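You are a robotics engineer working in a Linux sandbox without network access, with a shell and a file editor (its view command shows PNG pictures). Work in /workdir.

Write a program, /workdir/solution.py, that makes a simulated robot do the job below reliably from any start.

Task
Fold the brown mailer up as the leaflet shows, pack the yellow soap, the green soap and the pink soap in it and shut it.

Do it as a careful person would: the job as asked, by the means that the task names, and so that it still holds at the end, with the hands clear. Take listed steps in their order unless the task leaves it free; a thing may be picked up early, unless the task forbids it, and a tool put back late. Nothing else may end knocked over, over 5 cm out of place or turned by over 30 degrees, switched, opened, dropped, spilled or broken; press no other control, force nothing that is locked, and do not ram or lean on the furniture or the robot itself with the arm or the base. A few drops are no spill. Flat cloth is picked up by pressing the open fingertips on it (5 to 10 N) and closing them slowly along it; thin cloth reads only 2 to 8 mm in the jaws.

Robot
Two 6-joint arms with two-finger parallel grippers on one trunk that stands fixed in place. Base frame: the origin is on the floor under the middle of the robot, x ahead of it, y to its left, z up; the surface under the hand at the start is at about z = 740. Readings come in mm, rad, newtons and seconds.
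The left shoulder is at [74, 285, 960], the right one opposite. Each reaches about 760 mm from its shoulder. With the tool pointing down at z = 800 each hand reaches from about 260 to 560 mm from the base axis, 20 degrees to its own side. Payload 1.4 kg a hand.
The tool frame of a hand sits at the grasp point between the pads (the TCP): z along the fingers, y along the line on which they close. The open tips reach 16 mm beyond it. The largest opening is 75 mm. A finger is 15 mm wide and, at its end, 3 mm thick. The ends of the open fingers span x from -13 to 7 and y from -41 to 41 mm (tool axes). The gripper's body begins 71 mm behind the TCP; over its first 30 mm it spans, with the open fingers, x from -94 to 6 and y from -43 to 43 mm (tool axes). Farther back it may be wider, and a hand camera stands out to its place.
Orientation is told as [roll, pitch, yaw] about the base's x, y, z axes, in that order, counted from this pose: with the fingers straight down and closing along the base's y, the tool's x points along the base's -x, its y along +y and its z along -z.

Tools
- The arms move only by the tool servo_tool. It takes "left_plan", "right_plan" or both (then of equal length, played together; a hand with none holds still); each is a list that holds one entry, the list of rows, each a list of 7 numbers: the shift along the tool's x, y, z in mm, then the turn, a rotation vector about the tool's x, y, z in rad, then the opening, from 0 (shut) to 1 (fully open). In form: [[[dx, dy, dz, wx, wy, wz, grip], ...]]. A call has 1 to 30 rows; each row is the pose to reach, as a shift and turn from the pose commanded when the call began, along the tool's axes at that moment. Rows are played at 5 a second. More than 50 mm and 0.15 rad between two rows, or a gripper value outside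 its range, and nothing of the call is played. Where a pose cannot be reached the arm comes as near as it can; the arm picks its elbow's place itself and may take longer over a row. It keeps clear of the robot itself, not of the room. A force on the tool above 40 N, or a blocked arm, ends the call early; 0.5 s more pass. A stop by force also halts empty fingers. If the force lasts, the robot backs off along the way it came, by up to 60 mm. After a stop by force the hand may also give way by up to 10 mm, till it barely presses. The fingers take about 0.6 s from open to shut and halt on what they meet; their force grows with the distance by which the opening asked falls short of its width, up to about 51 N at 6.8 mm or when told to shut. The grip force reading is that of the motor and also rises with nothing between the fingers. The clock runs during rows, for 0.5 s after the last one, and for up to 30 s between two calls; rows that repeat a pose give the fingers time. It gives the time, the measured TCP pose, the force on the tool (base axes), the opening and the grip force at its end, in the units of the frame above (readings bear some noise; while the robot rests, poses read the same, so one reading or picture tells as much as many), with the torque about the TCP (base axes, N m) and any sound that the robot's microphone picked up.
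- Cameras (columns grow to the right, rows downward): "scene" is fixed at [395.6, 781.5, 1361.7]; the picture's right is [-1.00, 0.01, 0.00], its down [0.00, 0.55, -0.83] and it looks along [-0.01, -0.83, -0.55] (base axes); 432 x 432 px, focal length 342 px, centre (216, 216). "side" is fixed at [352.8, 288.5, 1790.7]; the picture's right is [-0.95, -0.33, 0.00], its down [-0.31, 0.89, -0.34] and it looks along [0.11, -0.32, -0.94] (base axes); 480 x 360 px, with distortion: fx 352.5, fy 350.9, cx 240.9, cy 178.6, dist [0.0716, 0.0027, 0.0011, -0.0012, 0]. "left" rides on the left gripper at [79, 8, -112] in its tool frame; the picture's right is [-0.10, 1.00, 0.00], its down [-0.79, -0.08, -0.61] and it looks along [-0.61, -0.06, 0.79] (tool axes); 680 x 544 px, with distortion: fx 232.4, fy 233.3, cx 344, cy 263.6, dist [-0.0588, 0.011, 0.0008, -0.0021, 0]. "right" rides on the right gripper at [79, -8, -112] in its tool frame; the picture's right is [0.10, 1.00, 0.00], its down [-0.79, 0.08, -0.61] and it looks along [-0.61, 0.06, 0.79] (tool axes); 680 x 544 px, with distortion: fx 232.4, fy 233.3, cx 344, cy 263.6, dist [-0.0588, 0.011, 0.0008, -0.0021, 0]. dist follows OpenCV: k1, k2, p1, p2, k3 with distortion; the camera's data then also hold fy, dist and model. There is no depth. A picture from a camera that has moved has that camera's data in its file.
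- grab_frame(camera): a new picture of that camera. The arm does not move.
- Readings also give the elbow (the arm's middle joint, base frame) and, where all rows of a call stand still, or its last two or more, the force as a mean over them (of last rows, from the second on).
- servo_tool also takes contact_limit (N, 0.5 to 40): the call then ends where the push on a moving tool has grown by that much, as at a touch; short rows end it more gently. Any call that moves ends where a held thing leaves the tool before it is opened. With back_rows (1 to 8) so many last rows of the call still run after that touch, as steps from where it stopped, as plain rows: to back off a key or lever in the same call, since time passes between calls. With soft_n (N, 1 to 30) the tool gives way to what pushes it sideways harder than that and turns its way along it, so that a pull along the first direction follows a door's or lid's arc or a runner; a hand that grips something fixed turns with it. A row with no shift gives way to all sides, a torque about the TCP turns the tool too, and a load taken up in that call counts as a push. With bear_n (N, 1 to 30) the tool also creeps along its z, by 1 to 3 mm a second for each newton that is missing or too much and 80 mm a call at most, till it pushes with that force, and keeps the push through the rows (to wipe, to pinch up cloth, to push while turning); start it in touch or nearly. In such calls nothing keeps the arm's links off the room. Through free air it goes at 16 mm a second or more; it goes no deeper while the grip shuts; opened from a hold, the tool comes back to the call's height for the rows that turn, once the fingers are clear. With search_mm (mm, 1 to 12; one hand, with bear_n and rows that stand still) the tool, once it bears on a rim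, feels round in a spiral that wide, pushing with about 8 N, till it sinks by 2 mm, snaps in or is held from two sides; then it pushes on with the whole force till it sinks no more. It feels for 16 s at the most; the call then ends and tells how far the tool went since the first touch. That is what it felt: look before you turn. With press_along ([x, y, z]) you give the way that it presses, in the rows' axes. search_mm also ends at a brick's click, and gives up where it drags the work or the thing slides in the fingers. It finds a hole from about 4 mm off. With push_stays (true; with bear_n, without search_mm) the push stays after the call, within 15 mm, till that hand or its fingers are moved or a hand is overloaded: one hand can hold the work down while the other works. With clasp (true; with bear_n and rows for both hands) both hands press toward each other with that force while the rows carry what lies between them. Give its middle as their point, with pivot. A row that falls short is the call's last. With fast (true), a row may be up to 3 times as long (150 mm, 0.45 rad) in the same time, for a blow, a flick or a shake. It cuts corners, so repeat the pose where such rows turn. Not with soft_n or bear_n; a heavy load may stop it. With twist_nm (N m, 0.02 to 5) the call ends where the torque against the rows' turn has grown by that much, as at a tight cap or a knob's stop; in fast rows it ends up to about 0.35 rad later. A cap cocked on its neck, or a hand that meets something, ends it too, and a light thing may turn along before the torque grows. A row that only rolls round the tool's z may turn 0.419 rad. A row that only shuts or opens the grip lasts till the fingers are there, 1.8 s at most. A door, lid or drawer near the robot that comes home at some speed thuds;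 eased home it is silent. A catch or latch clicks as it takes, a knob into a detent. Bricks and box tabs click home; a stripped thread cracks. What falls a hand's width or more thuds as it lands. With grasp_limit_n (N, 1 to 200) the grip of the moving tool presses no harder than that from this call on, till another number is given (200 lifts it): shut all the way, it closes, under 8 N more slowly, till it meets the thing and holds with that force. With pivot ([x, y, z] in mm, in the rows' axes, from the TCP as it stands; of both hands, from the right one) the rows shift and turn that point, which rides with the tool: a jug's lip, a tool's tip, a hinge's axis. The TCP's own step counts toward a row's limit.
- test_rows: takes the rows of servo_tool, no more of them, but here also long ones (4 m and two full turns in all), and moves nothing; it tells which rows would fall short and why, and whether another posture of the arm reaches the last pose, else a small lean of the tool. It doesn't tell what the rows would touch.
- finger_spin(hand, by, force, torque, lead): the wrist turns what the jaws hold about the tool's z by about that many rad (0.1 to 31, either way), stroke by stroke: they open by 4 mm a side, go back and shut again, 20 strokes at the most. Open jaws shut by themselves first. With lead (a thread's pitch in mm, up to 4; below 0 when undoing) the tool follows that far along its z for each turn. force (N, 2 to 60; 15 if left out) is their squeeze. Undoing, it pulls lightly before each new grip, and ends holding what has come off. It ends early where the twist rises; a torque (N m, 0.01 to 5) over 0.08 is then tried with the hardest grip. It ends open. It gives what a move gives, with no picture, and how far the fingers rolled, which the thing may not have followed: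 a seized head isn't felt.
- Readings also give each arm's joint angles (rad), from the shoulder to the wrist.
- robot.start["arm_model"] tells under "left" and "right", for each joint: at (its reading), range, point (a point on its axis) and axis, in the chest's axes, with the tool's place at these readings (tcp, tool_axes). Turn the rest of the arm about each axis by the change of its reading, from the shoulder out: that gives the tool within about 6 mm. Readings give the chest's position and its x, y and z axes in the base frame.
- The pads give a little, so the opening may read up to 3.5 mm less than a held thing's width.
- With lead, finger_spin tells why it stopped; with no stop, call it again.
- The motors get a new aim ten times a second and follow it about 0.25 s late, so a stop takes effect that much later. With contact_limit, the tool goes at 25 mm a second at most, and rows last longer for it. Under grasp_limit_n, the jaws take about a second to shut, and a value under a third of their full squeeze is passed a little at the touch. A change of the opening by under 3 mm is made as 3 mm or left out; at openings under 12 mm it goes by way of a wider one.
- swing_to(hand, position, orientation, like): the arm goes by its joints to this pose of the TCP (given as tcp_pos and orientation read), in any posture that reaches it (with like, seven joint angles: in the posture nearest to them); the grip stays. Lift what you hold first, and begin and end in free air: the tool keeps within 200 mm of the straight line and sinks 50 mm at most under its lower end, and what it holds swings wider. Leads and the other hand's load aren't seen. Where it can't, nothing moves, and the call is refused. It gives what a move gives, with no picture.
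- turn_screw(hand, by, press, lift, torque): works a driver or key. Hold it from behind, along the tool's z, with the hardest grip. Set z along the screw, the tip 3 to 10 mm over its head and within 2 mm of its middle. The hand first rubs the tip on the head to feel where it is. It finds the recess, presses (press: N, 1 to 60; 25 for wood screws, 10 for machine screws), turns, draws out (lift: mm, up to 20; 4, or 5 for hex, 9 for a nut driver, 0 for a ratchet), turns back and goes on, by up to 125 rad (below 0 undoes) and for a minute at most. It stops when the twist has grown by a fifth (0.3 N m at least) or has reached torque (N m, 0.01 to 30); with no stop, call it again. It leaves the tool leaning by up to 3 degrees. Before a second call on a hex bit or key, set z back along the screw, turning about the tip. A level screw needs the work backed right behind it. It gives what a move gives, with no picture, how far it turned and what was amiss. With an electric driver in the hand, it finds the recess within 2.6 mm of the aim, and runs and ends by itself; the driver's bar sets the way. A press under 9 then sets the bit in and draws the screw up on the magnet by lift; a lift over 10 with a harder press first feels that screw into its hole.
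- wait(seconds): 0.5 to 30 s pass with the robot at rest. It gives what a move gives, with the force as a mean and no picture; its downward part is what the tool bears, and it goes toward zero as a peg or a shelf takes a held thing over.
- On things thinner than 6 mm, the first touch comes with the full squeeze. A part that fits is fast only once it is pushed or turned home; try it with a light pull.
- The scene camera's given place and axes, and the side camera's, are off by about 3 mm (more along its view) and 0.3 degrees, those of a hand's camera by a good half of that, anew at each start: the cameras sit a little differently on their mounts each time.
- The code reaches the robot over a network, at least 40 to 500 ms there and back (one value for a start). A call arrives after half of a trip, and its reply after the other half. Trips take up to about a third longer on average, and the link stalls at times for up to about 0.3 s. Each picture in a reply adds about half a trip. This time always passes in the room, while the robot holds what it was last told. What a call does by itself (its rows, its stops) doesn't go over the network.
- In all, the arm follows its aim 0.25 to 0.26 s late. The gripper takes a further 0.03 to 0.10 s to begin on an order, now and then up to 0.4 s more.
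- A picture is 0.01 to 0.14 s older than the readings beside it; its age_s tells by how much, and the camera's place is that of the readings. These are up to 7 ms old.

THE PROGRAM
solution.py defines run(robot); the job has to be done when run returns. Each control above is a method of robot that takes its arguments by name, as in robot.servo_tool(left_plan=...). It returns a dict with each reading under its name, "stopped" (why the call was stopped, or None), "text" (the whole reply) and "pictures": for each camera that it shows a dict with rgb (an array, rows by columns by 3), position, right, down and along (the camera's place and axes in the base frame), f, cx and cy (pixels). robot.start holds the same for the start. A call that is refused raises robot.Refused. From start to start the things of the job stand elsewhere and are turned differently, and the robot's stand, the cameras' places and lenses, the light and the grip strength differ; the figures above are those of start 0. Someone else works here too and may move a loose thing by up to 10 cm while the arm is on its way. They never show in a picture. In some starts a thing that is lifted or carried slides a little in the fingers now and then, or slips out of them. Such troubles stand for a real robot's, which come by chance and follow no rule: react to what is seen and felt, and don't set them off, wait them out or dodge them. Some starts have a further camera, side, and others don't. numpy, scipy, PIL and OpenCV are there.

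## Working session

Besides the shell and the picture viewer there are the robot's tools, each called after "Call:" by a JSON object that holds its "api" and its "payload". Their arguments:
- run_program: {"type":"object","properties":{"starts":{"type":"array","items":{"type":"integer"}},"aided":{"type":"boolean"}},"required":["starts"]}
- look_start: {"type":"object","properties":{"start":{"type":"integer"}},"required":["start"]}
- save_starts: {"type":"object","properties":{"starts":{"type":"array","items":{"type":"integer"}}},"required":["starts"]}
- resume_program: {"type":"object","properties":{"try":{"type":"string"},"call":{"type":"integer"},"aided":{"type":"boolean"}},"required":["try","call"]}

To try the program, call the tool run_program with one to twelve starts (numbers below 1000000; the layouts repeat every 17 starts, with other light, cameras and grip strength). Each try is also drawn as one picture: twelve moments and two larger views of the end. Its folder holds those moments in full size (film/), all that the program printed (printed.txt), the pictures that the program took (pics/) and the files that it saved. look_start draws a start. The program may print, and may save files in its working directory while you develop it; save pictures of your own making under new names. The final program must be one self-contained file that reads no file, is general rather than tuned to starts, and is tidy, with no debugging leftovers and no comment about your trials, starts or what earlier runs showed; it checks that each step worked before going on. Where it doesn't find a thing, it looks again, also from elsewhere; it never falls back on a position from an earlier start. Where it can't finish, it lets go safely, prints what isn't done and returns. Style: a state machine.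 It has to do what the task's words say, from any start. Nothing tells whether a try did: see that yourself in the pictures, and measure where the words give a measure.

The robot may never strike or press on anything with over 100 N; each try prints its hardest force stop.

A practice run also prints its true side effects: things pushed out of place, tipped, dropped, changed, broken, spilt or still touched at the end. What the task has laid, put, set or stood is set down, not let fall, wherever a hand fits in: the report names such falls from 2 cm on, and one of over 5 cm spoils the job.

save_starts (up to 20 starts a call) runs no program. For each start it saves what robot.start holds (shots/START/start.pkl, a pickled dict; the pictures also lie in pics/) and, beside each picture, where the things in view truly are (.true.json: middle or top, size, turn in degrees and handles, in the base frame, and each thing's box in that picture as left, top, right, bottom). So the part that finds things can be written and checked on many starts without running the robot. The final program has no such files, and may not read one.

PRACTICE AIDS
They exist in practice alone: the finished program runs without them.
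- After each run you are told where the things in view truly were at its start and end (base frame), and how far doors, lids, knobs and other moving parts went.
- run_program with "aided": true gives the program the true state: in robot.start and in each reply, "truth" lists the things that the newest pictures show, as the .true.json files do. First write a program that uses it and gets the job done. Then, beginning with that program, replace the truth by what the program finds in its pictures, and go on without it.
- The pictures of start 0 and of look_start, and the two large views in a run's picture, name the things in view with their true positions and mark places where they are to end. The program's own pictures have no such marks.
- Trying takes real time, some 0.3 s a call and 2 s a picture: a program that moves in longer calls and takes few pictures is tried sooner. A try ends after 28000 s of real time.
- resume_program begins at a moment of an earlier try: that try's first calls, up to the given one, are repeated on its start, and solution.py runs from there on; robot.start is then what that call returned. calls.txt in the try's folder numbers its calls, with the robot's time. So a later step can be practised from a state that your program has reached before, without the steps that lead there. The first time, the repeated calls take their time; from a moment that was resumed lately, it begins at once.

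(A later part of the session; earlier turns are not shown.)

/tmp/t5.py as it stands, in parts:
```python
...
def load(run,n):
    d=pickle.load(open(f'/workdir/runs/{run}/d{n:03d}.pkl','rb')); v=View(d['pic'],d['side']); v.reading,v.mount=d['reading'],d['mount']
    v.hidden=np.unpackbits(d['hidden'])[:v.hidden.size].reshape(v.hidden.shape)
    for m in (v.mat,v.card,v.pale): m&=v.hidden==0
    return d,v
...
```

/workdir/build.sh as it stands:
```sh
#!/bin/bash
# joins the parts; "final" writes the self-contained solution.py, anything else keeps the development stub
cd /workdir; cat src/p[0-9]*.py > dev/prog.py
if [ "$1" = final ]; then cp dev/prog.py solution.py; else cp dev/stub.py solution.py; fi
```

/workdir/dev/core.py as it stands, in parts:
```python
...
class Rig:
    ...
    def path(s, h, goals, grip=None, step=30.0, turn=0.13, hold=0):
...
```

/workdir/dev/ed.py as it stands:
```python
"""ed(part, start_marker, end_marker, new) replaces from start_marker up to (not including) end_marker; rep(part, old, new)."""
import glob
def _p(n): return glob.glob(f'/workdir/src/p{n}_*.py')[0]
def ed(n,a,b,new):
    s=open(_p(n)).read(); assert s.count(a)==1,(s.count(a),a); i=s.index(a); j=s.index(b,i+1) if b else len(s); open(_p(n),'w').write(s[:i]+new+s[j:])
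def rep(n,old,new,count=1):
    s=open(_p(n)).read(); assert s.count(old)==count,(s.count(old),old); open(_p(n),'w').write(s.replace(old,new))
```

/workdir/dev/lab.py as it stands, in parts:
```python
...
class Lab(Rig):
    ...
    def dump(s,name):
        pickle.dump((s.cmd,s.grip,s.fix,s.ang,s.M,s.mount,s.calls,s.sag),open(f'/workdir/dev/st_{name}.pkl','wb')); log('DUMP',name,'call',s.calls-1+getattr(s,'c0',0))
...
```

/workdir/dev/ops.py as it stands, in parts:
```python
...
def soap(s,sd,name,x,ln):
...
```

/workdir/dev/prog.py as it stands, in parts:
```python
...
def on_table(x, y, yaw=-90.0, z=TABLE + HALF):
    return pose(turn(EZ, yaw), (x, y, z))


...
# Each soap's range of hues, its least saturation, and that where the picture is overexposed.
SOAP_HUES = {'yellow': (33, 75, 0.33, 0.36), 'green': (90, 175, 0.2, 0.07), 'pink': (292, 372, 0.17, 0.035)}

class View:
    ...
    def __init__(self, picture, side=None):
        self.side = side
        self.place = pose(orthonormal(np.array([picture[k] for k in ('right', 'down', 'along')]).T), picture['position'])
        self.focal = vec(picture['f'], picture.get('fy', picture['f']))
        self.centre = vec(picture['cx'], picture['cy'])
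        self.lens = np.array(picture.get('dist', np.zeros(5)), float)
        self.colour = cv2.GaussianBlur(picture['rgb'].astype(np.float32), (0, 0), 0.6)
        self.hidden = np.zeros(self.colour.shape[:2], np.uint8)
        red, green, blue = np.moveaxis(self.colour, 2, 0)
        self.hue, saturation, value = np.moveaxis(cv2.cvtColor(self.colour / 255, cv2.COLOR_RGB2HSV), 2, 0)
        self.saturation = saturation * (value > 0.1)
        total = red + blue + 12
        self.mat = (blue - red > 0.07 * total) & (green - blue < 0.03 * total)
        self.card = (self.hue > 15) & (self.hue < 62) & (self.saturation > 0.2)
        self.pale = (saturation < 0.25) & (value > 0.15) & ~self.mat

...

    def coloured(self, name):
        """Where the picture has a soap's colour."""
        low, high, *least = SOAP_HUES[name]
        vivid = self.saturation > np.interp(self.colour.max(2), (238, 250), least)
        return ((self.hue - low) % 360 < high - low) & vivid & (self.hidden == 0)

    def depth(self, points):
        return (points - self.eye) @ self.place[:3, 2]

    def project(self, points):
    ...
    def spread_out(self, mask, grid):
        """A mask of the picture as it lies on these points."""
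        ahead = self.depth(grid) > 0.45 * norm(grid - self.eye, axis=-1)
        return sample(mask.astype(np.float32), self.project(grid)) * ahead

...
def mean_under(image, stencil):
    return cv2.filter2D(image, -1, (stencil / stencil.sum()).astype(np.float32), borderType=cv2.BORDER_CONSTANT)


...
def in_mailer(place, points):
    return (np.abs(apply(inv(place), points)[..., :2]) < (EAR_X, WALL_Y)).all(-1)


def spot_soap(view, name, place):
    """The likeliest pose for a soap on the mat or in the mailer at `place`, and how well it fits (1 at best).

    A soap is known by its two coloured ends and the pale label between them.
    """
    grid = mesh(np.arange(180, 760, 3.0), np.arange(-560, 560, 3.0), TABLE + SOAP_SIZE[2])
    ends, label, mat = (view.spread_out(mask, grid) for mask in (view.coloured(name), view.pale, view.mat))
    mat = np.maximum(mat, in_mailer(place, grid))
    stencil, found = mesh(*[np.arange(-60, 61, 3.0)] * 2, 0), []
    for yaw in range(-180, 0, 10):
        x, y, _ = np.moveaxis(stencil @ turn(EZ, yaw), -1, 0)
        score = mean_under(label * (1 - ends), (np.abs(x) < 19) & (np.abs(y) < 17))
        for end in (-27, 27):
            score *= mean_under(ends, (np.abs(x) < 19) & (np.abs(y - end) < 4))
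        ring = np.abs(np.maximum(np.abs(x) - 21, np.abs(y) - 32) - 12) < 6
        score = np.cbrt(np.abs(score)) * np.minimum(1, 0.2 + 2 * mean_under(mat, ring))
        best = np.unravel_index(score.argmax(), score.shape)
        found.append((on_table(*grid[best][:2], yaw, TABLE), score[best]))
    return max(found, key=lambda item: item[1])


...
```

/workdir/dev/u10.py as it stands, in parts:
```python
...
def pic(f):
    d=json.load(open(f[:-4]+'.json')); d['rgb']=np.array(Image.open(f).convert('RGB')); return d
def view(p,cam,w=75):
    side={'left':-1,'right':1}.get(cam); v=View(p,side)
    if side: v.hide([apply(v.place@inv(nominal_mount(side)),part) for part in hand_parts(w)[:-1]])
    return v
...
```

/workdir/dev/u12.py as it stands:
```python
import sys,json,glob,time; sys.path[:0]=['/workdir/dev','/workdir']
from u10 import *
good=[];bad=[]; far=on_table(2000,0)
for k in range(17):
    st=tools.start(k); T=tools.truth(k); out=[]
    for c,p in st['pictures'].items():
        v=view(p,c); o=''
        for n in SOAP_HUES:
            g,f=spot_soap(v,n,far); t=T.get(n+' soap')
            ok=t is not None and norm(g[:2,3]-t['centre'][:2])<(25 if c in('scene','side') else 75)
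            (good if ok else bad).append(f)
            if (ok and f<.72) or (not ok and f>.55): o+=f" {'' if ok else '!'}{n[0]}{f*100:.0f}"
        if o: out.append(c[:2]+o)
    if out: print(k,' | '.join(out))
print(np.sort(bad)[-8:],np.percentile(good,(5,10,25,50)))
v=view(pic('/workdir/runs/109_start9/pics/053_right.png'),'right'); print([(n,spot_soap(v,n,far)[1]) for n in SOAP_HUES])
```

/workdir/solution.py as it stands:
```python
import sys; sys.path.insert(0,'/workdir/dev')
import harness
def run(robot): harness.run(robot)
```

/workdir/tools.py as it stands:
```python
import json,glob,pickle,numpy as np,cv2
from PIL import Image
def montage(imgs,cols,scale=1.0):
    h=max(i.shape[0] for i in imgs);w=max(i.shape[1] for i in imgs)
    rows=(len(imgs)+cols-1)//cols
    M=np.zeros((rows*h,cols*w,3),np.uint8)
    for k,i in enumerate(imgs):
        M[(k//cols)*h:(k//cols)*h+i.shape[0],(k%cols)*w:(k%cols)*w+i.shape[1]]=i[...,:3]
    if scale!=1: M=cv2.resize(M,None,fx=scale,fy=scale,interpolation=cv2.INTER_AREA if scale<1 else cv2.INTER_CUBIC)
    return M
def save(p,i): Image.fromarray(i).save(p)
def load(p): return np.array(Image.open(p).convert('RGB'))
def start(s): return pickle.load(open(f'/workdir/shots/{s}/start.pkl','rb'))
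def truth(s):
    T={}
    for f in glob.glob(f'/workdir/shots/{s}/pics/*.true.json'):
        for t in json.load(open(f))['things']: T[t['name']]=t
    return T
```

Call:
{"api": "run_program", "payload": {"starts": [9,12,13,14,15,16], "aided": true}}

```text
start 9: the program ran to its end; ended at 698 s after 459 calls; force stops 0; side effects: none; picture: runs/113_start9/film.png
truly, at the start (base frame, mm): brown mailer middle [350.0, 106.0, 741.0], turned -87.0 degrees; yellow soap middle [371.0, 388.0, 748.0], turned -77.0 degrees; brown mailer inside top [354.0, 106.0, 743.0], turned -87.0 degrees; green soap middle [365.0, -268.0, 748.0], turned -56.0 degrees; pink soap middle [486.0, -237.0, 748.0], turned -101.0 degrees; brown mailer right inner wall middle [361.0, -92.0, 741.0], turned to -0.0 degrees (shut 90.0, open 0.0); brown mailer right wall top middle [359.0, -59.0, 741.0], turned to -0.0 degrees (shut 90.0, open 0.0); brown mailer right outer wall middle [357.0, -24.0, 741.0], turned to -0.0 degrees (shut 90.0, open 0.0); brown mailer right front ear middle [275.0, -16.0, 741.0], turned to -0.0 degrees (shut 90.0, open 0.0); brown mailer front wall middle [268.0, 101.0, 741.0], turned to 0.0 degrees (shut 90.0, open 0.0); brown mailer left front ear middle [262.0, 219.0, 741.0], turned to -0.0 degrees (shut 90.0, open 0.0); brown mailer left outer wall middle [343.0, 236.0, 741.0], turned to -0.0 degrees (shut 90.0, open 0.0); brown mailer right back ear middle [438.0, -7.0, 741.0], turned to 0.0 degrees (shut 90.0, open 0.0); brown mailer left wall top middle [341.0, 271.0, 741.0], turned to -0.0 degrees (shut 90.0, open 0.0); brown mailer back wall middle [433.0, 111.0, 741.0], turned to -0.0 degrees (shut 90.0, open 0.0); brown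 mailer left back ear middle [425.0, 228.0, 741.0], turned to 0.0 degrees (shut 90.0, open 0.0)
truly, at the end (base frame, mm): brown mailer middle [398.0, -31.0, 741.0], turned -89.0 degrees; yellow soap middle [414.0, 25.0, 751.0], turned -89.0 degrees; brown mailer inside top [402.0, -31.0, 743.0], turned -89.0 degrees; green soap middle [417.0, -86.0, 751.0], turned -88.0 degrees; pink soap middle [416.0, -31.0, 751.0], turned -89.0 degrees; brown mailer left wall top middle [395.0, 64.0, 805.0], turned to 80.4 degrees (shut 90.0, open 0.0); brown mailer right wall top middle [400.0, -127.0, 805.0], turned to 82.6 degrees (shut 90.0, open 0.0); brown mailer left lid wing middle [397.0, 56.0, 779.0], turned to 89.1 degrees (shut 90.0, open 0.0); brown mailer left outer wall middle [395.0, 67.0, 773.0], turned to 89.6 degrees (shut 90.0, open 0.0); brown mailer left inner wall middle [396.0, 60.0, 775.0], turned to 98.8 degrees (shut 90.0, open 0.0); brown mailer left front ear middle [366.0, 63.0, 772.0], turned to 89.5 degrees (shut 90.0, open 0.0); brown mailer right front ear middle [371.0, -127.0, 772.0], turned to 89.5 degrees (shut 90.0, open 0.0); brown mailer right lid wing middle [402.0, -119.0, 779.0], turned to 89.1 degrees (shut 90.0, open 0.0); brown mailer right outer wall middle [401.0, -130.0, 773.0], turned to 89.6 degrees (shut 90.0, open 0.0); brown mailer right inner wall middle [400.0, -123.0, 775.0], turned to 96.7 degrees (shut 90.0, open 0.0); brown mailer left back ear middle [424.0, 64.0, 771.0], turned to 89.5 degrees (shut 90.0, open 0.0)
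truly, parts that move: brown mailer right inner wall turns from 90 (shut) to 0 (open) degrees: -0 at the start, -0 to 110.8 on the way, 96.7 at the end; brown mailer right wall top turns from 90 (shut) to 0 (open) degrees: -0 at the start, -0.1 to 83.9 on the way, 82.6 at the end; brown mailer right outer wall turns from 90 (shut) to 0 (open) degrees: -0 at the start, -0 to 90.5 on the way, 89.6 at the end; brown mailer right front ear turns from 90 (shut) to 0 (open) degrees: -0 at the start, -37.3 to 158.5 on the way, 89.5 at the end; brown mailer front wall turns from 90 (shut) to 0 (open) degrees: 0 at the start, 0 to 149.3 on the way, 89.2 at the end; brown mailer left front ear turns from 90 (shut) to 0 (open) degrees: -0 at the start, -37.3 to 159.9 on the way, 89.5 at the end; brown mailer left outer wall turns from 90 (shut) to 0 (open) degrees: -0 at the start, -0 to 90.4 on the way, 89.6 at the end; brown mailer right back ear turns from 90 (shut) to 0 (open) degrees: 0 at the start, 0 to 157.9 on the way, 89.5 at the end
Trouble in PACK: the yellow soap is not where it was
The mailer is folded, packed and shut.

start 12: the program ran to its end; ended at 585 s after 341 calls; force stops 0; side effects: none; picture: runs/113_start12/film.png
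truly, at the start (base frame, mm): brown mailer middle [425.0, 59.0, 741.0], turned -103.0 degrees; yellow soap middle [376.0, 366.0, 748.0], turned -65.0 degrees; brown mailer inside top [429.0, 58.0, 743.0], turned -103.0 degrees; green soap middle [355.0, -225.0, 748.0], turned -97.0 degrees; pink soap middle [457.0, -294.0, 748.0], turned -70.0 degrees; brown mailer front wall middle [345.0, 77.0, 741.0], turned to 0.0 degrees (shut 90.0, open 0.0); brown mailer left front ear middle [372.0, 191.0, 741.0], turned to -0.0 degrees (shut 90.0, open 0.0); brown mailer right front ear middle [320.0, -38.0, 741.0], turned to -0.0 degrees (shut 90.0, open 0.0); brown mailer left outer wall middle [454.0, 186.0, 741.0], turned to -0.0 degrees (shut 90.0, open 0.0); brown mailer left wall top middle [462.0, 220.0, 741.0], turned to -0.0 degrees (shut 90.0, open 0.0); brown mailer right wall top middle [389.0, -102.0, 741.0], turned to -0.0 degrees (shut 90.0, open 0.0); brown mailer right inner wall middle [382.0, -135.0, 741.0], turned to -0.0 degrees (shut 90.0, open 0.0); brown mailer right outer wall middle [397.0, -68.0, 741.0], turned to -0.0 degrees (shut 90.0, open 0.0); brown mailer left inner wall middle [469.0, 253.0, 741.0], turned to -0.0 degrees (shut 90.0, open 0.0); brown mailer left back ear middle [531.0, 156.0, 741.0], turned to 0.0 degrees (shut 90.0, open 0.0); brown mailer back wall middle [507.0, 40.0, 741.0], turned to -0.0 degrees (shut 90.0, open 0.0)
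truly, at the end (base frame, mm): brown mailer middle [410.0, 25.0, 741.0], turned -92.0 degrees; yellow soap middle [426.0, 388.0, 748.0], turned -66.0 degrees; brown mailer inside top [414.0, 24.0, 743.0], turned -92.0 degrees; green soap middle [351.0, -339.0, 748.0], turned -90.0 degrees; pink soap middle [457.0, -294.0, 748.0], turned -70.0 degrees; brown mailer right lid wing middle [461.0, -87.0, 854.0], turned to -1.4 degrees (shut 90.0, open 0.0); brown mailer left lid wing middle [468.0, 133.0, 854.0], turned to -0.4 degrees (shut 90.0, open 0.0); brown mailer right wall top middle [406.0, -71.0, 805.0], turned to 80.1 degrees (shut 90.0, open 0.0); brown mailer left wall top middle [413.0, 120.0, 805.0], turned to 81.9 degrees (shut 90.0, open 0.0); brown mailer right outer wall middle [406.0, -74.0, 773.0], turned to 89.6 degrees (shut 90.0, open 0.0); brown mailer left outer wall middle [413.0, 123.0, 773.0], turned to 89.6 degrees (shut 90.0, open 0.0); brown mailer right inner wall middle [407.0, -67.0, 775.0], turned to 99.2 degrees (shut 90.0, open 0.0); brown mailer left inner wall middle [413.0, 116.0, 775.0], turned to 97.4 degrees (shut 90.0, open 0.0); brown mailer right back ear middle [436.0, -71.0, 772.0], turned to 89.5 degrees (shut 90.0, open 0.0); brown mailer left back ear middle [442.0, 119.0, 772.0], turned to 89.4 degrees (shut 90.0, open 0.0); brown mailer tuck flap middle [468.0, 23.0, 932.0], turned to -0.0 degrees (shut 90.0, open 0.0)
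truly, parts that move: brown mailer front wall turns from 90 (shut) to 0 (open) degrees: 0 at the start, 0 to 149.5 on the way, 89.1 at the end; brown mailer left front ear turns from 90 (shut) to 0 (open) degrees: -0 at the start, -38.2 to 157.7 on the way, 89.4 at the end; brown mailer right front ear turns from 90 (shut) to 0 (open) degrees: -0 at the start, -38.2 to 155.6 on the way, 89.5 at the end; brown mailer left outer wall turns from 90 (shut) to 0 (open) degrees: -0 at the start, -0 to 90.4 on the way, 89.6 at the end; brown mailer left wall top turns from 90 (shut) to 0 (open) degrees: -0 at the start, -0 to 86.9 on the way, 81.9 at the end; brown mailer right wall top turns from 90 (shut) to 0 (open) degrees: -0 at the start, -0.2 to 80.9 on the way, 80.1 at the end; brown mailer right inner wall turns from 90 (shut) to 0 (open) degrees: -0 at the start, -0 to 110.5 on the way, 99.2 at the end; brown mailer right outer wall turns from 90 (shut) to 0 (open) degrees: -0 at the start, -0 to 90.4 on the way, 89.6 at the end
Trouble in PACK: the yellow soap is not where it was
Trouble in PACK: the yellow soap is not where it was
Trouble in PACK: the yellow soap is not where it was
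Trouble in PACK: the yellow soap is not where it was
Not done: packing the yellow soap, packing the green soap, packing the pink soap, shutting the lid.

start 13: the program ran to its end; ended at 741 s after 428 calls; force stops 0; side effects: none; picture: runs/113_start13/film.png
truly, at the start (base frame, mm): brown mailer middle [349.0, -48.0, 741.0], turned -104.0 degrees; yellow soap middle [343.0, 339.0, 748.0], turned -55.0 degrees; brown mailer inside top [353.0, -49.0, 743.0], turned -104.0 degrees; green soap middle [291.0, -331.0, 748.0], turned -73.0 degrees; pink soap middle [447.0, -318.0, 748.0], turned -84.0 degrees; brown mailer left front ear middle [298.0, 86.0, 741.0], turned to -0.0 degrees (shut 90.0, open 0.0); brown mailer front wall middle [269.0, -28.0, 741.0], turned to 0.0 degrees (shut 90.0, open 0.0); brown mailer left outer wall middle [381.0, 79.0, 741.0], turned to -0.0 degrees (shut 90.0, open 0.0); brown mailer left wall top middle [389.0, 112.0, 741.0], turned to -0.0 degrees (shut 90.0, open 0.0); brown mailer left inner wall middle [397.0, 145.0, 741.0], turned to -0.0 degrees (shut 90.0, open 0.0); brown mailer right inner wall middle [302.0, -241.0, 741.0], turned to -0.0 degrees (shut 90.0, open 0.0); brown mailer right wall top middle [310.0, -208.0, 741.0], turned to -0.0 degrees (shut 90.0, open 0.0); brown mailer left back ear middle [457.0, 47.0, 741.0], turned to 0.0 degrees (shut 90.0, open 0.0); brown mailer right front ear middle [242.0, -142.0, 741.0], turned to -0.0 degrees (shut 90.0, open 0.0); brown mailer right outer wall middle [318.0, -174.0, 741.0], turned to -0.0 degrees (shut 90.0, open 0.0); brown mailer back wall middle [430.0, -68.0, 741.0], turned to -0.0 degrees (shut 90.0, open 0.0)
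truly, at the end (base frame, mm): brown mailer middle [403.0, 4.0, 741.0], turned -90.0 degrees; green soap middle [420.0, -53.0, 751.0], turned -89.0 degrees; pink soap middle [421.0, 2.0, 751.0], turned -90.0 degrees; brown mailer left wall top middle [402.0, 100.0, 805.0], turned to 79.7 degrees (shut 90.0, open 0.0); brown mailer right wall top middle [404.0, -91.0, 805.0], turned to 81.4 degrees (shut 90.0, open 0.0); brown mailer left lid wing middle [404.0, 92.0, 779.0], turned to 89.1 degrees (shut 90.0, open 0.0); brown mailer left outer wall middle [402.0, 103.0, 773.0], turned to 89.6 degrees (shut 90.0, open 0.0); brown mailer left inner wall middle [402.0, 96.0, 775.0], turned to 99.5 degrees (shut 90.0, open 0.0); brown mailer right outer wall middle [404.0, -94.0, 773.0], turned to 89.6 degrees (shut 90.0, open 0.0); brown mailer right lid wing middle [405.0, -83.0, 779.0], turned to 89.1 degrees (shut 90.0, open 0.0); brown mailer right inner wall middle [404.0, -87.0, 775.0], turned to 97.9 degrees (shut 90.0, open 0.0); brown mailer lid middle [403.0, 4.0, 802.0], turned to 91.5 degrees (shut 90.0, open 0.0); brown mailer front wall middle [351.0, 4.0, 773.0], turned to 89.2 degrees (shut 90.0, open 0.0); brown mailer tuck flap middle [354.0, 4.0, 772.0], turned to 88.1 degrees (shut 90.0, open 0.0); brown mailer back wall middle [454.0, 5.0, 773.0], turned to 91.2 degrees (shut 90.0, open 0.0); mailer leaflet middle [740.0, 45.0, 873.0], turned -99.0 degrees
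truly, parts that move: brown mailer left front ear turns from 90 (shut) to 0 (open) degrees: -0 at the start, -38.4 to 157.6 on the way, 89.5 at the end; brown mailer front wall turns from 90 (shut) to 0 (open) degrees: 0 at the start, 0 to 149.6 on the way, 89.2 at the end; brown mailer left outer wall turns from 90 (shut) to 0 (open) degrees: -0 at the start, -0 to 90.4 on the way, 89.6 at the end; brown mailer left wall top turns from 90 (shut) to 0 (open) degrees: -0 at the start, -0 to 87.1 on the way, 79.7 at the end; brown mailer left inner wall turns from 90 (shut) to 0 (open) degrees: -0 at the start, -0 to 109.8 on the way, 99.5 at the end; brown mailer right inner wall turns from 90 (shut) to 0 (open) degrees: -0 at the start, -0 to 111.2 on the way, 97.9 at the end; brown mailer right wall top turns from 90 (shut) to 0 (open) degrees: -0 at the start, -0 to 82.5 on the way, 81.4 at the end; brown mailer left back ear turns from 90 (shut) to 0 (open) degrees: 0 at the start, 0 to 157.1 on the way, 89.5 at the end
The mailer is folded, packed and shut.

start 14: the program ran to its end; ended at 851 s after 456 calls; force stops 0; side effects: none; picture: runs/113_start14/film.png
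truly, at the start (base frame, mm): brown mailer middle [309.0, 85.0, 741.0], turned -119.0 degrees; yellow soap middle [285.0, 348.0, 748.0], turned -89.0 degrees; brown mailer inside top [313.0, 83.0, 743.0], turned -119.0 degrees; green soap middle [315.0, -334.0, 748.0], turned -58.0 degrees; pink soap middle [459.0, -285.0, 748.0], turned -89.0 degrees; brown mailer right back ear middle [324.0, -57.0, 741.0], turned to 0.0 degrees (shut 90.0, open 0.0); brown mailer right lid wing middle [401.0, -90.0, 741.0], turned to 0.0 degrees (shut 90.0, open 0.0); brown mailer right inner wall middle [214.0, -89.0, 741.0], turned to -0.0 degrees (shut 90.0, open 0.0); brown mailer right wall top middle [230.0, -60.0, 741.0], turned to -0.0 degrees (shut 90.0, open 0.0); brown mailer right outer wall middle [247.0, -29.0, 741.0], turned to -0.0 degrees (shut 90.0, open 0.0); brown mailer front wall middle [236.0, 125.0, 741.0], turned to 0.0 degrees (shut 90.0, open 0.0); brown mailer left front ear middle [294.0, 227.0, 741.0], turned to -0.0 degrees (shut 90.0, open 0.0); brown mailer left outer wall middle [371.0, 199.0, 741.0], turned to -0.0 degrees (shut 90.0, open 0.0); brown mailer back wall middle [382.0, 45.0, 741.0], turned to -0.0 degrees (shut 90.0, open 0.0); brown mailer left wall top middle [388.0, 230.0, 741.0], turned to -0.0 degrees (shut 90.0, open 0.0); brown mailer left back ear middle [437.0, 150.0, 741.0], turned to 0.0 degrees (shut 90.0, open 0.0)
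truly, at the end (base frame, mm): brown mailer middle [387.0, 15.0, 741.0], turned -91.0 degrees; yellow soap middle [406.0, 70.0, 751.0], turned -91.0 degrees; brown mailer inside top [391.0, 15.0, 743.0], turned -91.0 degrees; green soap middle [403.0, -42.0, 751.0], turned -91.0 degrees; pink soap middle [405.0, 12.0, 751.0], turned -91.0 degrees; brown mailer left wall top middle [389.0, 110.0, 805.0], turned to 81.4 degrees (shut 90.0, open 0.0); brown mailer right wall top middle [386.0, -80.0, 805.0], turned to 80.2 degrees (shut 90.0, open 0.0); brown mailer left lid wing middle [390.0, 102.0, 779.0], turned to 89.1 degrees (shut 90.0, open 0.0); brown mailer left outer wall middle [389.0, 113.0, 773.0], turned to 89.6 degrees (shut 90.0, open 0.0); brown mailer left inner wall middle [389.0, 106.0, 775.0], turned to 97.9 degrees (shut 90.0, open 0.0); brown mailer right outer wall middle [386.0, -84.0, 773.0], turned to 89.6 degrees (shut 90.0, open 0.0); brown mailer right lid wing middle [388.0, -73.0, 779.0], turned to 89.1 degrees (shut 90.0, open 0.0); brown mailer right inner wall middle [386.0, -77.0, 775.0], turned to 99.0 degrees (shut 90.0, open 0.0); brown mailer lid middle [388.0, 15.0, 802.0], turned to 91.5 degrees (shut 90.0, open 0.0); brown mailer front wall middle [336.0, 16.0, 773.0], turned to 89.2 degrees (shut 90.0, open 0.0); brown mailer tuck flap middle [339.0, 16.0, 772.0], turned to 88.1 degrees (shut 90.0, open 0.0)
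truly, parts that move: brown mailer right back ear turns from 90 (shut) to 0 (open) degrees: 0 at the start, 0 to 158.9 on the way, 89.5 at the end; brown mailer right lid wing turns from 90 (shut) to 0 (open) degrees: 0 at the start, -0.8 to 119.2 on the way, 89.1 at the end; brown mailer right inner wall turns from 90 (shut) to 0 (open) degrees: -0 at the start, -0 to 110.3 on the way, 99 at the end; brown mailer right wall top turns from 90 (shut) to 0 (open) degrees: -0 at the start, -0 to 81.3 on the way, 80.2 at the end; brown mailer right outer wall turns from 90 (shut) to 0 (open) degrees: -0 at the start, -0 to 90.5 on the way, 89.6 at the end; brown mailer front wall turns from 90 (shut) to 0 (open) degrees: 0 at the start, 0 to 150.7 on the way, 89.2 at the end; brown mailer left front ear turns from 90 (shut) to 0 (open) degrees: -0 at the start, -42.9 to 163.6 on the way, 89.5 at the end; brown mailer left outer wall turns from 90 (shut) to 0 (open) degrees: -0 at the start, -0 to 90.4 on the way, 89.6 at the end
Trouble in PACK: stopped in row 1 (right hand): the held thing left the tool; the commanded pose is now the measured one
The mailer is folded, packed and shut.

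start 15: the program ran to its end; ended at 634 s after 417 calls; force stops 0; side effects: none; picture: runs/113_start15/film.png
truly, at the start (base frame, mm): brown mailer middle [445.0, 104.0, 741.0], turned -92.0 degrees; yellow soap middle [416.0, 378.0, 748.0], turned -80.0 degrees; brown mailer inside top [449.0, 104.0, 743.0], turned -92.0 degrees; green soap middle [445.0, -236.0, 748.0], turned -109.0 degrees; pink soap middle [555.0, -274.0, 748.0], turned -88.0 degrees; brown mailer front wall middle [362.0, 107.0, 741.0], turned to 0.0 degrees (shut 90.0, open 0.0); brown mailer left front ear middle [367.0, 224.0, 741.0], turned to -0.0 degrees (shut 90.0, open 0.0); brown mailer right front ear middle [359.0, -11.0, 741.0], turned to -0.0 degrees (shut 90.0, open 0.0); brown mailer left outer wall middle [449.0, 234.0, 741.0], turned to -0.0 degrees (shut 90.0, open 0.0); brown mailer left wall top middle [450.0, 269.0, 741.0], turned to -0.0 degrees (shut 90.0, open 0.0); brown mailer right outer wall middle [440.0, -26.0, 741.0], turned to -0.0 degrees (shut 90.0, open 0.0); brown mailer back wall middle [528.0, 102.0, 741.0], turned to -0.0 degrees (shut 90.0, open 0.0); brown mailer left inner wall middle [451.0, 303.0, 741.0], turned to -0.0 degrees (shut 90.0, open 0.0); brown mailer right inner wall middle [438.0, -94.0, 741.0], turned to -0.0 degrees (shut 90.0, open 0.0); brown mailer right wall top middle [439.0, -61.0, 741.0], turned to -0.0 degrees (shut 90.0, open 0.0); brown mailer left back ear middle [530.0, 219.0, 741.0], turned to 0.0 degrees (shut 90.0, open 0.0)
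truly, at the end (base frame, mm): brown mailer middle [403.0, 31.0, 741.0], turned -92.0 degrees; brown mailer inside top [407.0, 30.0, 743.0], turned -92.0 degrees; pink soap middle [421.0, 26.0, 751.0], turned -92.0 degrees; brown mailer left wall top middle [406.0, 126.0, 805.0], turned to 80.0 degrees (shut 90.0, open 0.0); brown mailer right wall top middle [400.0, -65.0, 805.0], turned to 80.1 degrees (shut 90.0, open 0.0); brown mailer left front ear middle [377.0, 127.0, 772.0], turned to 89.5 degrees (shut 90.0, open 0.0); brown mailer left lid wing middle [408.0, 118.0, 779.0], turned to 89.1 degrees (shut 90.0, open 0.0); brown mailer left outer wall middle [406.0, 129.0, 773.0], turned to 89.6 degrees (shut 90.0, open 0.0); brown mailer right outer wall middle [400.0, -68.0, 773.0], turned to 89.6 degrees (shut 90.0, open 0.0); brown mailer right lid wing middle [402.0, -57.0, 779.0], turned to 89.1 degrees (shut 90.0, open 0.0); brown mailer left inner wall middle [406.0, 122.0, 775.0], turned to 99.2 degrees (shut 90.0, open 0.0); brown mailer right inner wall middle [400.0, -61.0, 775.0], turned to 99.1 degrees (shut 90.0, open 0.0); brown mailer right front ear middle [371.0, -64.0, 772.0], turned to 89.5 degrees (shut 90.0, open 0.0); brown mailer right back ear middle [429.0, -65.0, 771.0], turned to 89.5 degrees (shut 90.0, open 0.0); brown mailer left back ear middle [435.0, 125.0, 771.0], turned to 89.5 degrees (shut 90.0, open 0.0); brown mailer lid middle [404.0, 31.0, 802.0], turned to 91.5 degrees (shut 90.0, open 0.0)
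truly, parts that move: brown mailer front wall turns from 90 (shut) to 0 (open) degrees: 0 at the start, 0 to 148 on the way, 89.2 at the end; brown mailer left front ear turns from 90 (shut) to 0 (open) degrees: -0 at the start, -31.6 to 160.6 on the way, 89.5 at the end; brown mailer right front ear turns from 90 (shut) to 0 (open) degrees: -0 at the start, -31.6 to 155.6 on the way, 89.5 at the end; brown mailer left outer wall turns from 90 (shut) to 0 (open) degrees: -0 at the start, -0 to 90.4 on the way, 89.6 at the end; brown mailer left wall top turns from 90 (shut) to 0 (open) degrees: -0 at the start, -0 to 83 on the way, 80 at the end; brown mailer right outer wall turns from 90 (shut) to 0 (open) degrees: -0 at the start, -0 to 90.4 on the way, 89.6 at the end; brown mailer back wall turns from 90 (shut) to 0 (open) degrees: -0 at the start, -0 to 92.7 on the way, 91.2 at the end; brown mailer left inner wall turns from 90 (shut) to 0 (open) degrees: -0 at the start, -0 to 109.6 on the way, 99.2 at the end
The mailer is folded, packed and shut.

start 16: the program ran to its end; ended at 549 s after 315 calls; force stops 0; side effects: none; picture: runs/113_start16/film.png
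truly, at the start (base frame, mm): brown mailer middle [359.0, -43.0, 741.0], turned -123.0 degrees; yellow soap middle [337.0, 229.0, 748.0], turned -89.0 degrees; brown mailer inside top [362.0, -46.0, 743.0], turned -123.0 degrees; green soap middle [363.0, -437.0, 748.0], turned -65.0 degrees; pink soap middle [514.0, -383.0, 748.0], turned -60.0 degrees; brown mailer front wall middle [290.0, 2.0, 741.0], turned to 0.0 degrees (shut 90.0, open 0.0); brown mailer right lid wing middle [436.0, -226.0, 741.0], turned to 0.0 degrees (shut 90.0, open 0.0); brown mailer right back ear middle [363.0, -186.0, 741.0], turned to 0.0 degrees (shut 90.0, open 0.0); brown mailer right front ear middle [226.0, -97.0, 741.0], turned to -0.0 degrees (shut 90.0, open 0.0); brown mailer left front ear middle [355.0, 100.0, 741.0], turned to -0.0 degrees (shut 90.0, open 0.0); brown mailer right wall top middle [268.0, -181.0, 741.0], turned to -0.0 degrees (shut 90.0, open 0.0); brown mailer right inner wall middle [250.0, -210.0, 741.0], turned to -0.0 degrees (shut 90.0, open 0.0); brown mailer right outer wall middle [288.0, -152.0, 741.0], turned to -0.0 degrees (shut 90.0, open 0.0); brown mailer left outer wall middle [430.0, 65.0, 741.0], turned to -0.0 degrees (shut 90.0, open 0.0); brown mailer lid middle [496.0, -134.0, 741.0], turned to -0.0 degrees (shut 90.0, open 0.0); brown mailer back wall middle [428.0, -89.0, 741.0], turned to -0.0 degrees (shut 90.0, open 0.0)
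truly, at the end (base frame, mm): brown mailer middle [432.0, -66.0, 774.0], turned -83.0 degrees; yellow soap middle [331.0, 234.0, 748.0], turned -86.0 degrees; brown mailer inside top [437.0, -65.0, 772.0], turned -83.0 degrees; green soap middle [363.0, -437.0, 748.0], turned -65.0 degrees; pink soap middle [514.0, -383.0, 748.0], turned -60.0 degrees; brown mailer right front ear middle [439.0, -160.0, 820.0], turned to 92.5 degrees (shut 90.0, open 0.0); brown mailer left inner wall middle [407.0, 131.0, 774.0], turned to -0.0 degrees (shut 90.0, open 0.0); brown mailer front wall middle [408.0, -69.0, 832.0], turned to 82.3 degrees (shut 90.0, open 0.0); brown mailer left front ear middle [415.0, 26.0, 820.0], turned to 93.8 degrees (shut 90.0, open 0.0); brown mailer left wall top middle [411.0, 98.0, 774.0], turned to 0.0 degrees (shut 90.0, open 0.0); brown mailer right outer wall middle [449.0, -195.0, 774.0], turned to 0.0 degrees (shut 90.0, open 0.0); brown mailer right wall top middle [454.0, -229.0, 774.0], turned to -0.7 degrees (shut 90.0, open 0.0); brown mailer left outer wall middle [416.0, 63.0, 774.0], turned to 0.0 degrees (shut 90.0, open 0.0); brown mailer right inner wall middle [458.0, -263.0, 773.0], turned to -0.7 degrees (shut 90.0, open 0.0); brown mailer right back ear middle [515.0, -151.0, 765.0], turned to 90.3 degrees (shut 90.0, open 0.0); brown mailer left back ear middle [489.0, 44.0, 764.0], turned to 73.6 degrees (shut 90.0, open 0.0)
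truly, parts that move: brown mailer front wall turns from 90 (shut) to 0 (open) degrees: 0 at the start, 0 to 148 on the way, 82.3 at the end; brown mailer right lid wing turns from 90 (shut) to 0 (open) degrees: 0 at the start, 0 to 0 on the way, 0 at the end; brown mailer right back ear turns from 90 (shut) to 0 (open) degrees: 0 at the start, 0 to 157.5 on the way, 90.3 at the end; brown mailer right front ear turns from 90 (shut) to 0 (open) degrees: -0 at the start, -31.5 to 159.2 on the way, 92.5 at the end; brown mailer left front ear turns from 90 (shut) to 0 (open) degrees: -0 at the start, -31.5 to 160.5 on the way, 93.8 at the end; brown mailer right wall top turns from 90 (shut) to 0 (open) degrees: -0 at the start, -0.9 to -0 on the way, -0.7 at the end; brown mailer right inner wall turns from 90 (shut) to 0 (open) degrees: -0 at the start, -0.8 to -0 on the way, -0.7 at the end; brown mailer right outer wall turns from 90 (shut) to 0 (open) degrees: -0 at the start, -0 to 0.8 on the way, 0 at the end
Trouble in MOVE_SOAP: the yellow soap is not where it was
Trouble in MOVE_SOAP: the yellow soap is not where it was
Trouble in MOVE_SOAP: the yellow soap is not where it was
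Trouble in MOVE_SOAP: the yellow soap is not where it was
Trouble in SIDE_WALL: the mailer is not as expected
Trouble in RECOVER: the mailer is not as expected
Trouble in RECOVER: the mailer is not as expected
Trouble in RECOVER: the mailer is not as expected
Trouble in RECOVER: the mailer is not as expected
Not done: folding the walls, packing the yellow soap, packing the green soap, packing the pink soap, shutting the lid.
```

```bash
cd /workdir; dev/sum.sh 113
```

```text
--- 113_start12
Fi@0 MoSogr@14 CeTr@40 BaEaR@58 [v18 ag82 beR=70~58 ] BaEaL@81 BaWa@101 FrWa@127 FrEaR@148 FrEaL@167 SiWaR@186 SiWaL@224 Paye@256 !! TROUBLE Trouble('the yellow soap is not where it was') [1748, 1691] Re@268 Paye@278 !! TROUBLE Trouble('the yellow soap is not where it was') [1748, 1691] Re@287 FiSoye@297 [v64 ag57 tuck=-0~-18 ] Paye@303 !! TROUBLE Trouble('the yellow soap is not where it was') [1748, 1691] Re@312 Paye@322 !! TROUBLE Trouble('the yellow soap is not where it was') [1748, 1691] Re@331 END (<State.PACK: 'pack'>, 'yellow')
--- 113_start13
Fi@0 CeTr@14 BaEaR@32 BaEaL@55 BaWa@78 FrWa@104 FrEaR@125 FrEaL@144 SiWaR@163 SiWaL@202 MoSogr@237 Paye@263 Pagr@287 Papi@309 CrWi@333 CrTu@350 WiIn@365 TuIn@387 [v91 ag69 tuck=130~107 ] PrHo@419 END (<State.DONE: 'done'>,)
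--- 113_start14
Fi@0 CeTr@14 CeTr@28 BaEaR@42 BaEaL@65 BaWa@85 FrWa@111 FrEaR@132 FrEaL@151 SiWaR@170 SiWaL@208 MoSoye@243 Paye@269 Pagr@293 !! TROUBLE Trouble('stopped in row 1 (right hand): the held thing left the tool; the commanded pose is now the measured one') [1756, 57] Re@305 Pagr@317 Papi@339 CrWi@361 CrTu@378 WiIn@393 TuIn@415 PrHo@447 END (<State.DONE: 'done'>,)
--- 113_start15
Fi@0 MoSogr@14 CeTr@40 BaEaR@58 BaEaL@81 BaWa@101 FrWa@127 FrEaR@148 FrEaL@167 SiWaR@186 SiWaL@220 Paye@252 Pagr@276 Papi@298 CrWi@322 CrTu@339 WiIn@354 [v81 ag69 wL=104~90 ] TuIn@376 PrHo@408 END (<State.DONE: 'done'>,)
--- 113_start16
Fi@0 MoSoye@14 !! TROUBLE Trouble('the yellow soap is not where it was') [1733, 1685] Re@24 MoSoye@34 !! TROUBLE Trouble('the yellow soap is not where it was') [1733, 1685] Re@44 MoSoye@54 !! TROUBLE Trouble('the yellow soap is not where it was') [1733, 1685] Re@64 MoSoye@74 !! TROUBLE Trouble('the yellow soap is not where it was') [1733, 1685] Re@84 CeTr@94 CeTr@108 BaEaR@126 BaEaL@149 [v37 ag86 beL=72~60 ] BaWa@172 FrWa@198 FrEaR@219 FrEaL@238 SiWaR@258 [v61 ag57 back=39~82 tilt9] [v62 ag41 back=39~87 tilt10] [v63 ag41 beL=74~87 oR=0~66 tilt12] !! TROUBLE Trouble('the mailer is not as expected') [1616, 47] Re@275 [v64 ag41 beL=74~87 oR=0~66 tilt38] !! TROUBLE Trouble('the mailer is not as expected') [1317, 47] Re@285 [v66 ag41 beL=74~87 oR=0~66 tilt38] !! TROUBLE Trouble('the mailer is not as expected') [1317, 47] Re@295 [v68 ag41 beL=74~87 oR=0~66 tilt38] !! TROUBLE Trouble('the mailer is not as expected') [1317, 47] Re@305 [v70 ag41 beL=74~87 oR=0~66 tilt38] !! TROUBLE Trouble('the mailer is not as expected') [1317, 47] END (<State.RECOVER: 'recover'>,)
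--- 113_start9
Fi@0 MoSogr@14 MoSopi@40 CeTr@66 BaEaR@84 BaEaL@104 [v25 ag86 beL=74~65 ] BaWa@124 FrWa@150 FrEaR@171 FrEaL@190 SiWaR@209 SiWaL@243 Paye@279 !! TROUBLE Trouble('the yellow soap is not where it was') [1748, 1685] Re@282 Paye@292 Pagr@316 Papi@340 CrWi@364 CrTu@381 WiIn@396 TuIn@418 PrHo@450 END (<State.DONE: 'done'>,)
```

```bash
cd /workdir; cat > dev/cp.py <<'E'
"""pictures by call number: cp.py RUN call [RUN call ...]"""
import sys,glob; sys.path[:0]=['/workdir/dev','/workdir']
def find(run,call):
    L=[l.split() for l in open(f'/workdir/runs/{run}/calls.txt')]; fs=sorted(glob.glob(f'/workdir/runs/{run}/pics/*.png'))
    return [f for f in fs if int(f.split('/')[-1][:3])<=call][-1]
E
ls runs/113_start12/pics | grep png | tr '\n' ' ' | tail -c 700; echo; ls runs/113_start16/pics | grep png | head -n 22 | tr '\n' ' '; echo;  ls runs/113_start9/pics | grep png | tr '\n' ' ' | cut -c900-1300
```

```text
t.png 155_right.png 156_left.png 163_left.png 166_left.png 174_right.png 175_left.png 179_left.png 186_right.png 196_right.png 197_left.png 200_right.png 208_left.png 217_right.png 218_left.png 221_left.png 226_left.png 230_right.png 236_right.png 239_right.png 258_right.png 259_left.png 262_right.png 267_left.png 274_left.png 277_left.png 292_right.png 293_left.png 296_left.png 300_left.png 303_left.png 306_left.png 315_right.png 316_left.png 320_left.png 323_left.png 326_left.png 335_right.png 336_left.png 337_scene.png 338_side.png 341_right.png 342_left.png 345_left.png 348_left.png 351_left.png 361_right.png 362_left.png 365_left.png 368_left.png 371_left.png 380_right.png 382_left.png 
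000_left.png 000_right.png 000_scene.png 000_side.png 004_right.png 005_left.png 006_scene.png 007_side.png 009_right.png 010_left.png 014_right.png 015_left.png 016_scene.png 017_side.png 018_right.png 019_left.png 023_left.png 026_left.png 037_right.png 038_left.png 039_scene.png 040_side.png 
_right.png 222_left.png 226_right.png 233_left.png 242_right.png 243_left.png 246_left.png 253_left.png 256_right.png 262_right.png 266_right.png 279_right.png 280_left.png 283_right.png 289_left.png 296_left.png 299_left.png 317_right.png 318_left.png 321_left.png 331_right.png 332_left.png 335_left.png 338_left.png 341_left.png 347_left.png 351_left.png 356_right.png 357_left.png 360_right.png 36
```

```bash
cd /workdir; cat > /tmp/t9.py <<'E'
import sys; sys.path[:0]=['/workdir/dev','/workdir']
from u10 import *
ims=[]
for f in ('113_start12/pics/306_left','113_start12/pics/326_left','113_start16/pics/026_left','113_start9/pics/321_left'):
    p=pic(f'/workdir/runs/{f}.png'); v=view(p,'left'); g,s=spot_soap(v,'yellow',on_table(2000,0)); print(f,g[:2,3],s)
    m=np.zeros_like(p['rgb']); m[v.coloured('yellow')]=(255,200,0); m[v.pale&~v.coloured('yellow')]=(255,255,255); m[v.mat]=(0,0,160)
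    ims.append(np.vstack([p['rgb'][80:330,200:500],m[80:330,200:500]]))
Image.fromarray(np.hstack(ims)).save('/workdir/tmp/m.png')
E
python3 /tmp/t9.py
```

```text
113_start12/pics/306_left [423. 388.] 0.5291938
113_start12/pics/326_left [423. 388.] 0.6269957
113_start16/pics/026_left [330. 226.] 0.5503052
113_start9/pics/321_left [381. 388.] 0.6790415
```

View /workdir/tmp/m.png

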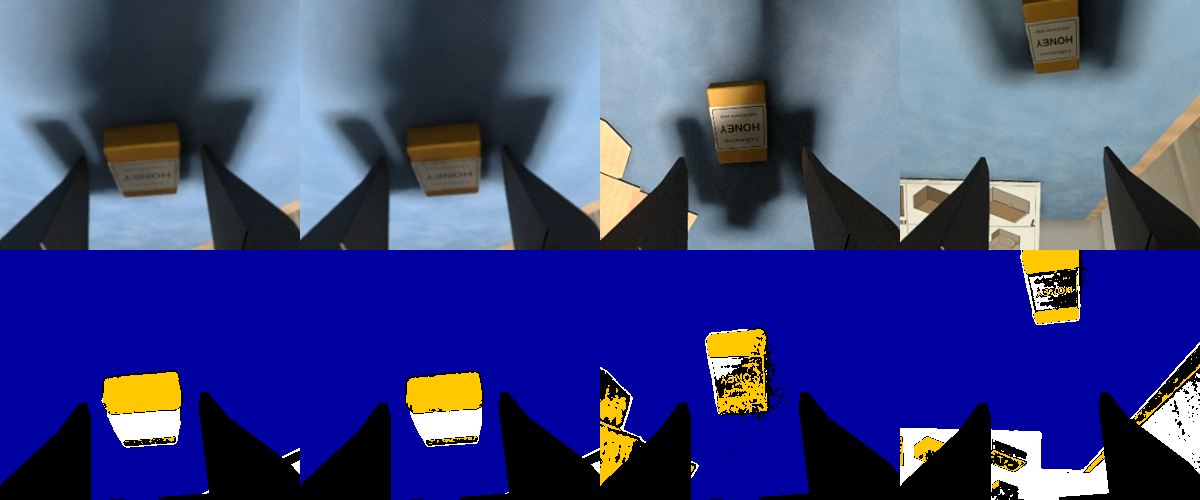

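```bash
cd /workdir; cat > /tmp/e1.py <<'E'
import sys; sys.path.insert(0,'/workdir/dev')
from ed import *
rep(3,"'yellow': (33, 75, 0.33, 0.36), 'green': (90, 175, 0.2, 0.07), 'pink': (292, 372, 0.17, 0.035)","'yellow': (24, 75, 0.33, 0.25), 'green': (80, 175, 0.17, 0.07), 'pink': (292, 376, 0.15, 0.035)")
ed(3,"    def coloured(","    def depth(",'''    def coloured(self, name):
        """The saturation where the picture has a soap's hue, and where that is enough for the soap."""
        low, high, *least = SOAP_HUES[name]
        tint = self.saturation * ((self.hue - low) % 360 < high - low) * (self.hidden == 0)
        return tint, tint > np.interp(self.colour.max(2), (238, 250), least)

''')
rep(3,"self.pale = (saturation < 0.25) & (value > 0.15) & ~self.mat","self.pale = (saturation < 0.45) & (value > 0.1) & ~self.mat")
rep(3,"ends, label, mat = (view.spread_out(mask, grid) for mask in (view.coloured(name), view.pale, view.mat))","tint, vivid, pale, mat = (view.spread_out(image, grid) for image in (*view.coloured(name), view.pale, view.mat))")
rep(3,'''        score = mean_under(label * (1 - ends), (np.abs(x) < 19) & (np.abs(y) < 17))
        for end in (-27, 27):
            score *= mean_under(ends, (np.abs(x) < 19) & (np.abs(y - end) < 4))
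''','''        label, *ends = ((np.abs(x) < 19) & (np.abs(y - at) < half) for at, half in ((0, 17), (-27, 4), (27, 4)))
        score, label_tint = mean_under(pale, label), mean_under(tint, label)
        for end in ends:
            score *= mean_under(vivid, end) * np.clip(2.2 - 2.6 * label_tint / (mean_under(tint, end) + 0.001), 0, 1)
''')
E
python3 /tmp/e1.py; ./build.sh; python3 dev/u12.py; cat > dev/u15.py <<'E'
"""soap scores over the pictures of runs; shows the doubtful ones"""
import sys,pickle; sys.path[:0]=['/workdir/dev','/workdir']
from u10 import *
from multiprocessing import Pool
cv2.setNumThreads(1)
def one(f):
    cam=f.split('_')[-1][:-4]; p=pic(f); v=view(p,cam); out=[]
    for n in SOAP_HUES:
        g,s=spot_soap(v,n,on_table(2000,0)); out.append((f,n,float(s),g[:3,3],v.project(g[:3,3]+(0,0,17))))
    return out
if __name__=='__main__':
    fs=[f for r in sys.argv[1:] for f in sorted(glob.glob(f'/workdir/runs/{r}/pics/*.png'))]
    R=sum(Pool(2).map(one,fs),[]); pickle.dump(R,open('/workdir/tmp/soaps.pkl','wb'))
    print(np.histogram([r[2] for r in R],np.arange(0,1.01,.1))[0])
E
time python3 dev/u15.py 113_start12 113_start16 113_start9 113_start13
```

```text
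0 si y70 g0
1 sc !y63 | ri y56 | le !p85 | si !y64
2 si !y64 p0
3 ri !y68
5 sc p26 | ri !y69
6 ri !y67 | le y40 | si !y67 g0
10 ri p36
11 le y67 | si y68
12 ri y48 | le !y60
13 ri !y61
14 ri !y65 p65
15 ri g55 | si !y62
16 ri !y72 p0
[0.64427745 0.64512765 0.67078847 0.67438066 0.68379116 0.68640894
 0.72387975 0.84825695] [0.56192442 0.79920989 0.96136594 0.9981584 ]
[('yellow', np.float32(0.6979667)), ('green', np.float32(3.020944e-06)), ('pink', np.float32(0.99414474))]
[425  46  31  32  68  91  79  70  59 497]
real	4m30.548s
user	8m47.736s
sys	0m2.569s
```

```bash
cd /workdir; cat > dev/u16.py <<'E'
import sys,pickle; sys.path[:0]=['/workdir/dev','/workdir']
from u10 import *
R=pickle.load(open('/workdir/tmp/soaps.pkl','rb')); lo,hi=map(float,sys.argv[1:3]); R=sorted([r for r in R if lo<r[2]<hi],key=lambda r:r[2]); print(len(R)); R=R[::1+len(R)//61]; ims=[]
for f,n,s,g,px in R:
    im=np.array(Image.open(f).convert('RGB')); c=cv2.getRectSubPix(im,(100,100),tuple(map(float,np.clip(px,0,680)))); cv2.circle(c,(50,50),2,(255,0,0),-1); cv2.putText(c,f'{n[0]}{s*100:.0f}',(2,12),0,.45,(255,0,0),1); ims.append(c)
ims+=[ims[0]*0]*(-len(ims)%12); Image.fromarray(np.vstack([np.hstack(ims[i:i+12]) for i in range(0,len(ims),12)])).save('/workdir/tmp/m.png')
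E
python3 dev/u16.py .6 .93
```

```text
231
```

View /workdir/tmp/m.png

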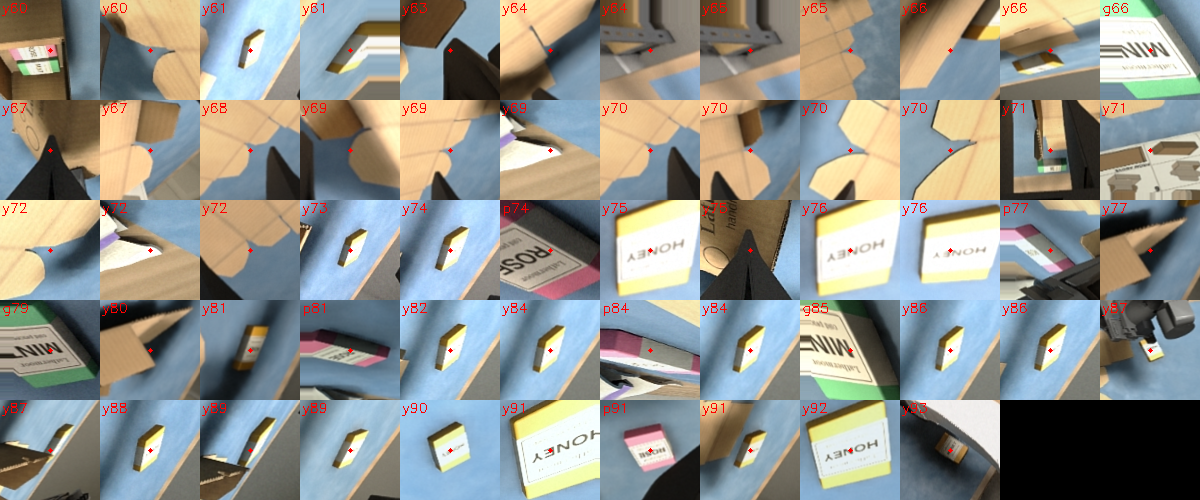

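```bash
cd /workdir; cat > /tmp/e1.py <<'E'
import sys; sys.path.insert(0,'/workdir/dev')
from ed import *
rep(3,"(24, 75, 0.33, 0.25)","(24, 75, 0.28, 0.18)")
rep(3,"    mat = np.maximum(mat, in_mailer(place, grid))\n","    free = np.maximum(mat, in_mailer(place, grid))\n")
rep(3,"        score = np.cbrt(np.abs(score)) * np.minimum(1, 0.2 + 2 * mean_under(mat, ring))\n","        score = np.cbrt(np.abs(score)) * np.minimum(1, 0.2 + 2 * mean_under(free, ring))\n        score *= np.clip(1.1 - 3 * mean_under(mat, label), 0, 1)\n")
E
python3 /tmp/e1.py; ./build.sh; python3 dev/u12.py | tail -n 12;  python3 dev/u15.py 113_start12 113_start16 113_start9 113_start13;  python3 dev/u16.py .6 .93
```

```text
1 sc y53 | ri !y90 | le !p85 | si !y65
2 si !y68 p0
5 sc p26
6 si !y70 g0
10 ri p33
12 ri y54
14 ri y61 p65
15 ri g52
16 ri !y59 p0
[0.44168997 0.47598937 0.59279263 0.64570254 0.68196595 0.7014659
 0.84825695 0.8998141 ] [0.60215758 0.84820859 0.97774392 0.99845546]
[('yellow', np.float32(0.5860757)), ('green', np.float32(3.020944e-06)), ('pink', np.float32(0.99414474))]
[426  46  74  65  81  42  38  38  47 541]
158
```

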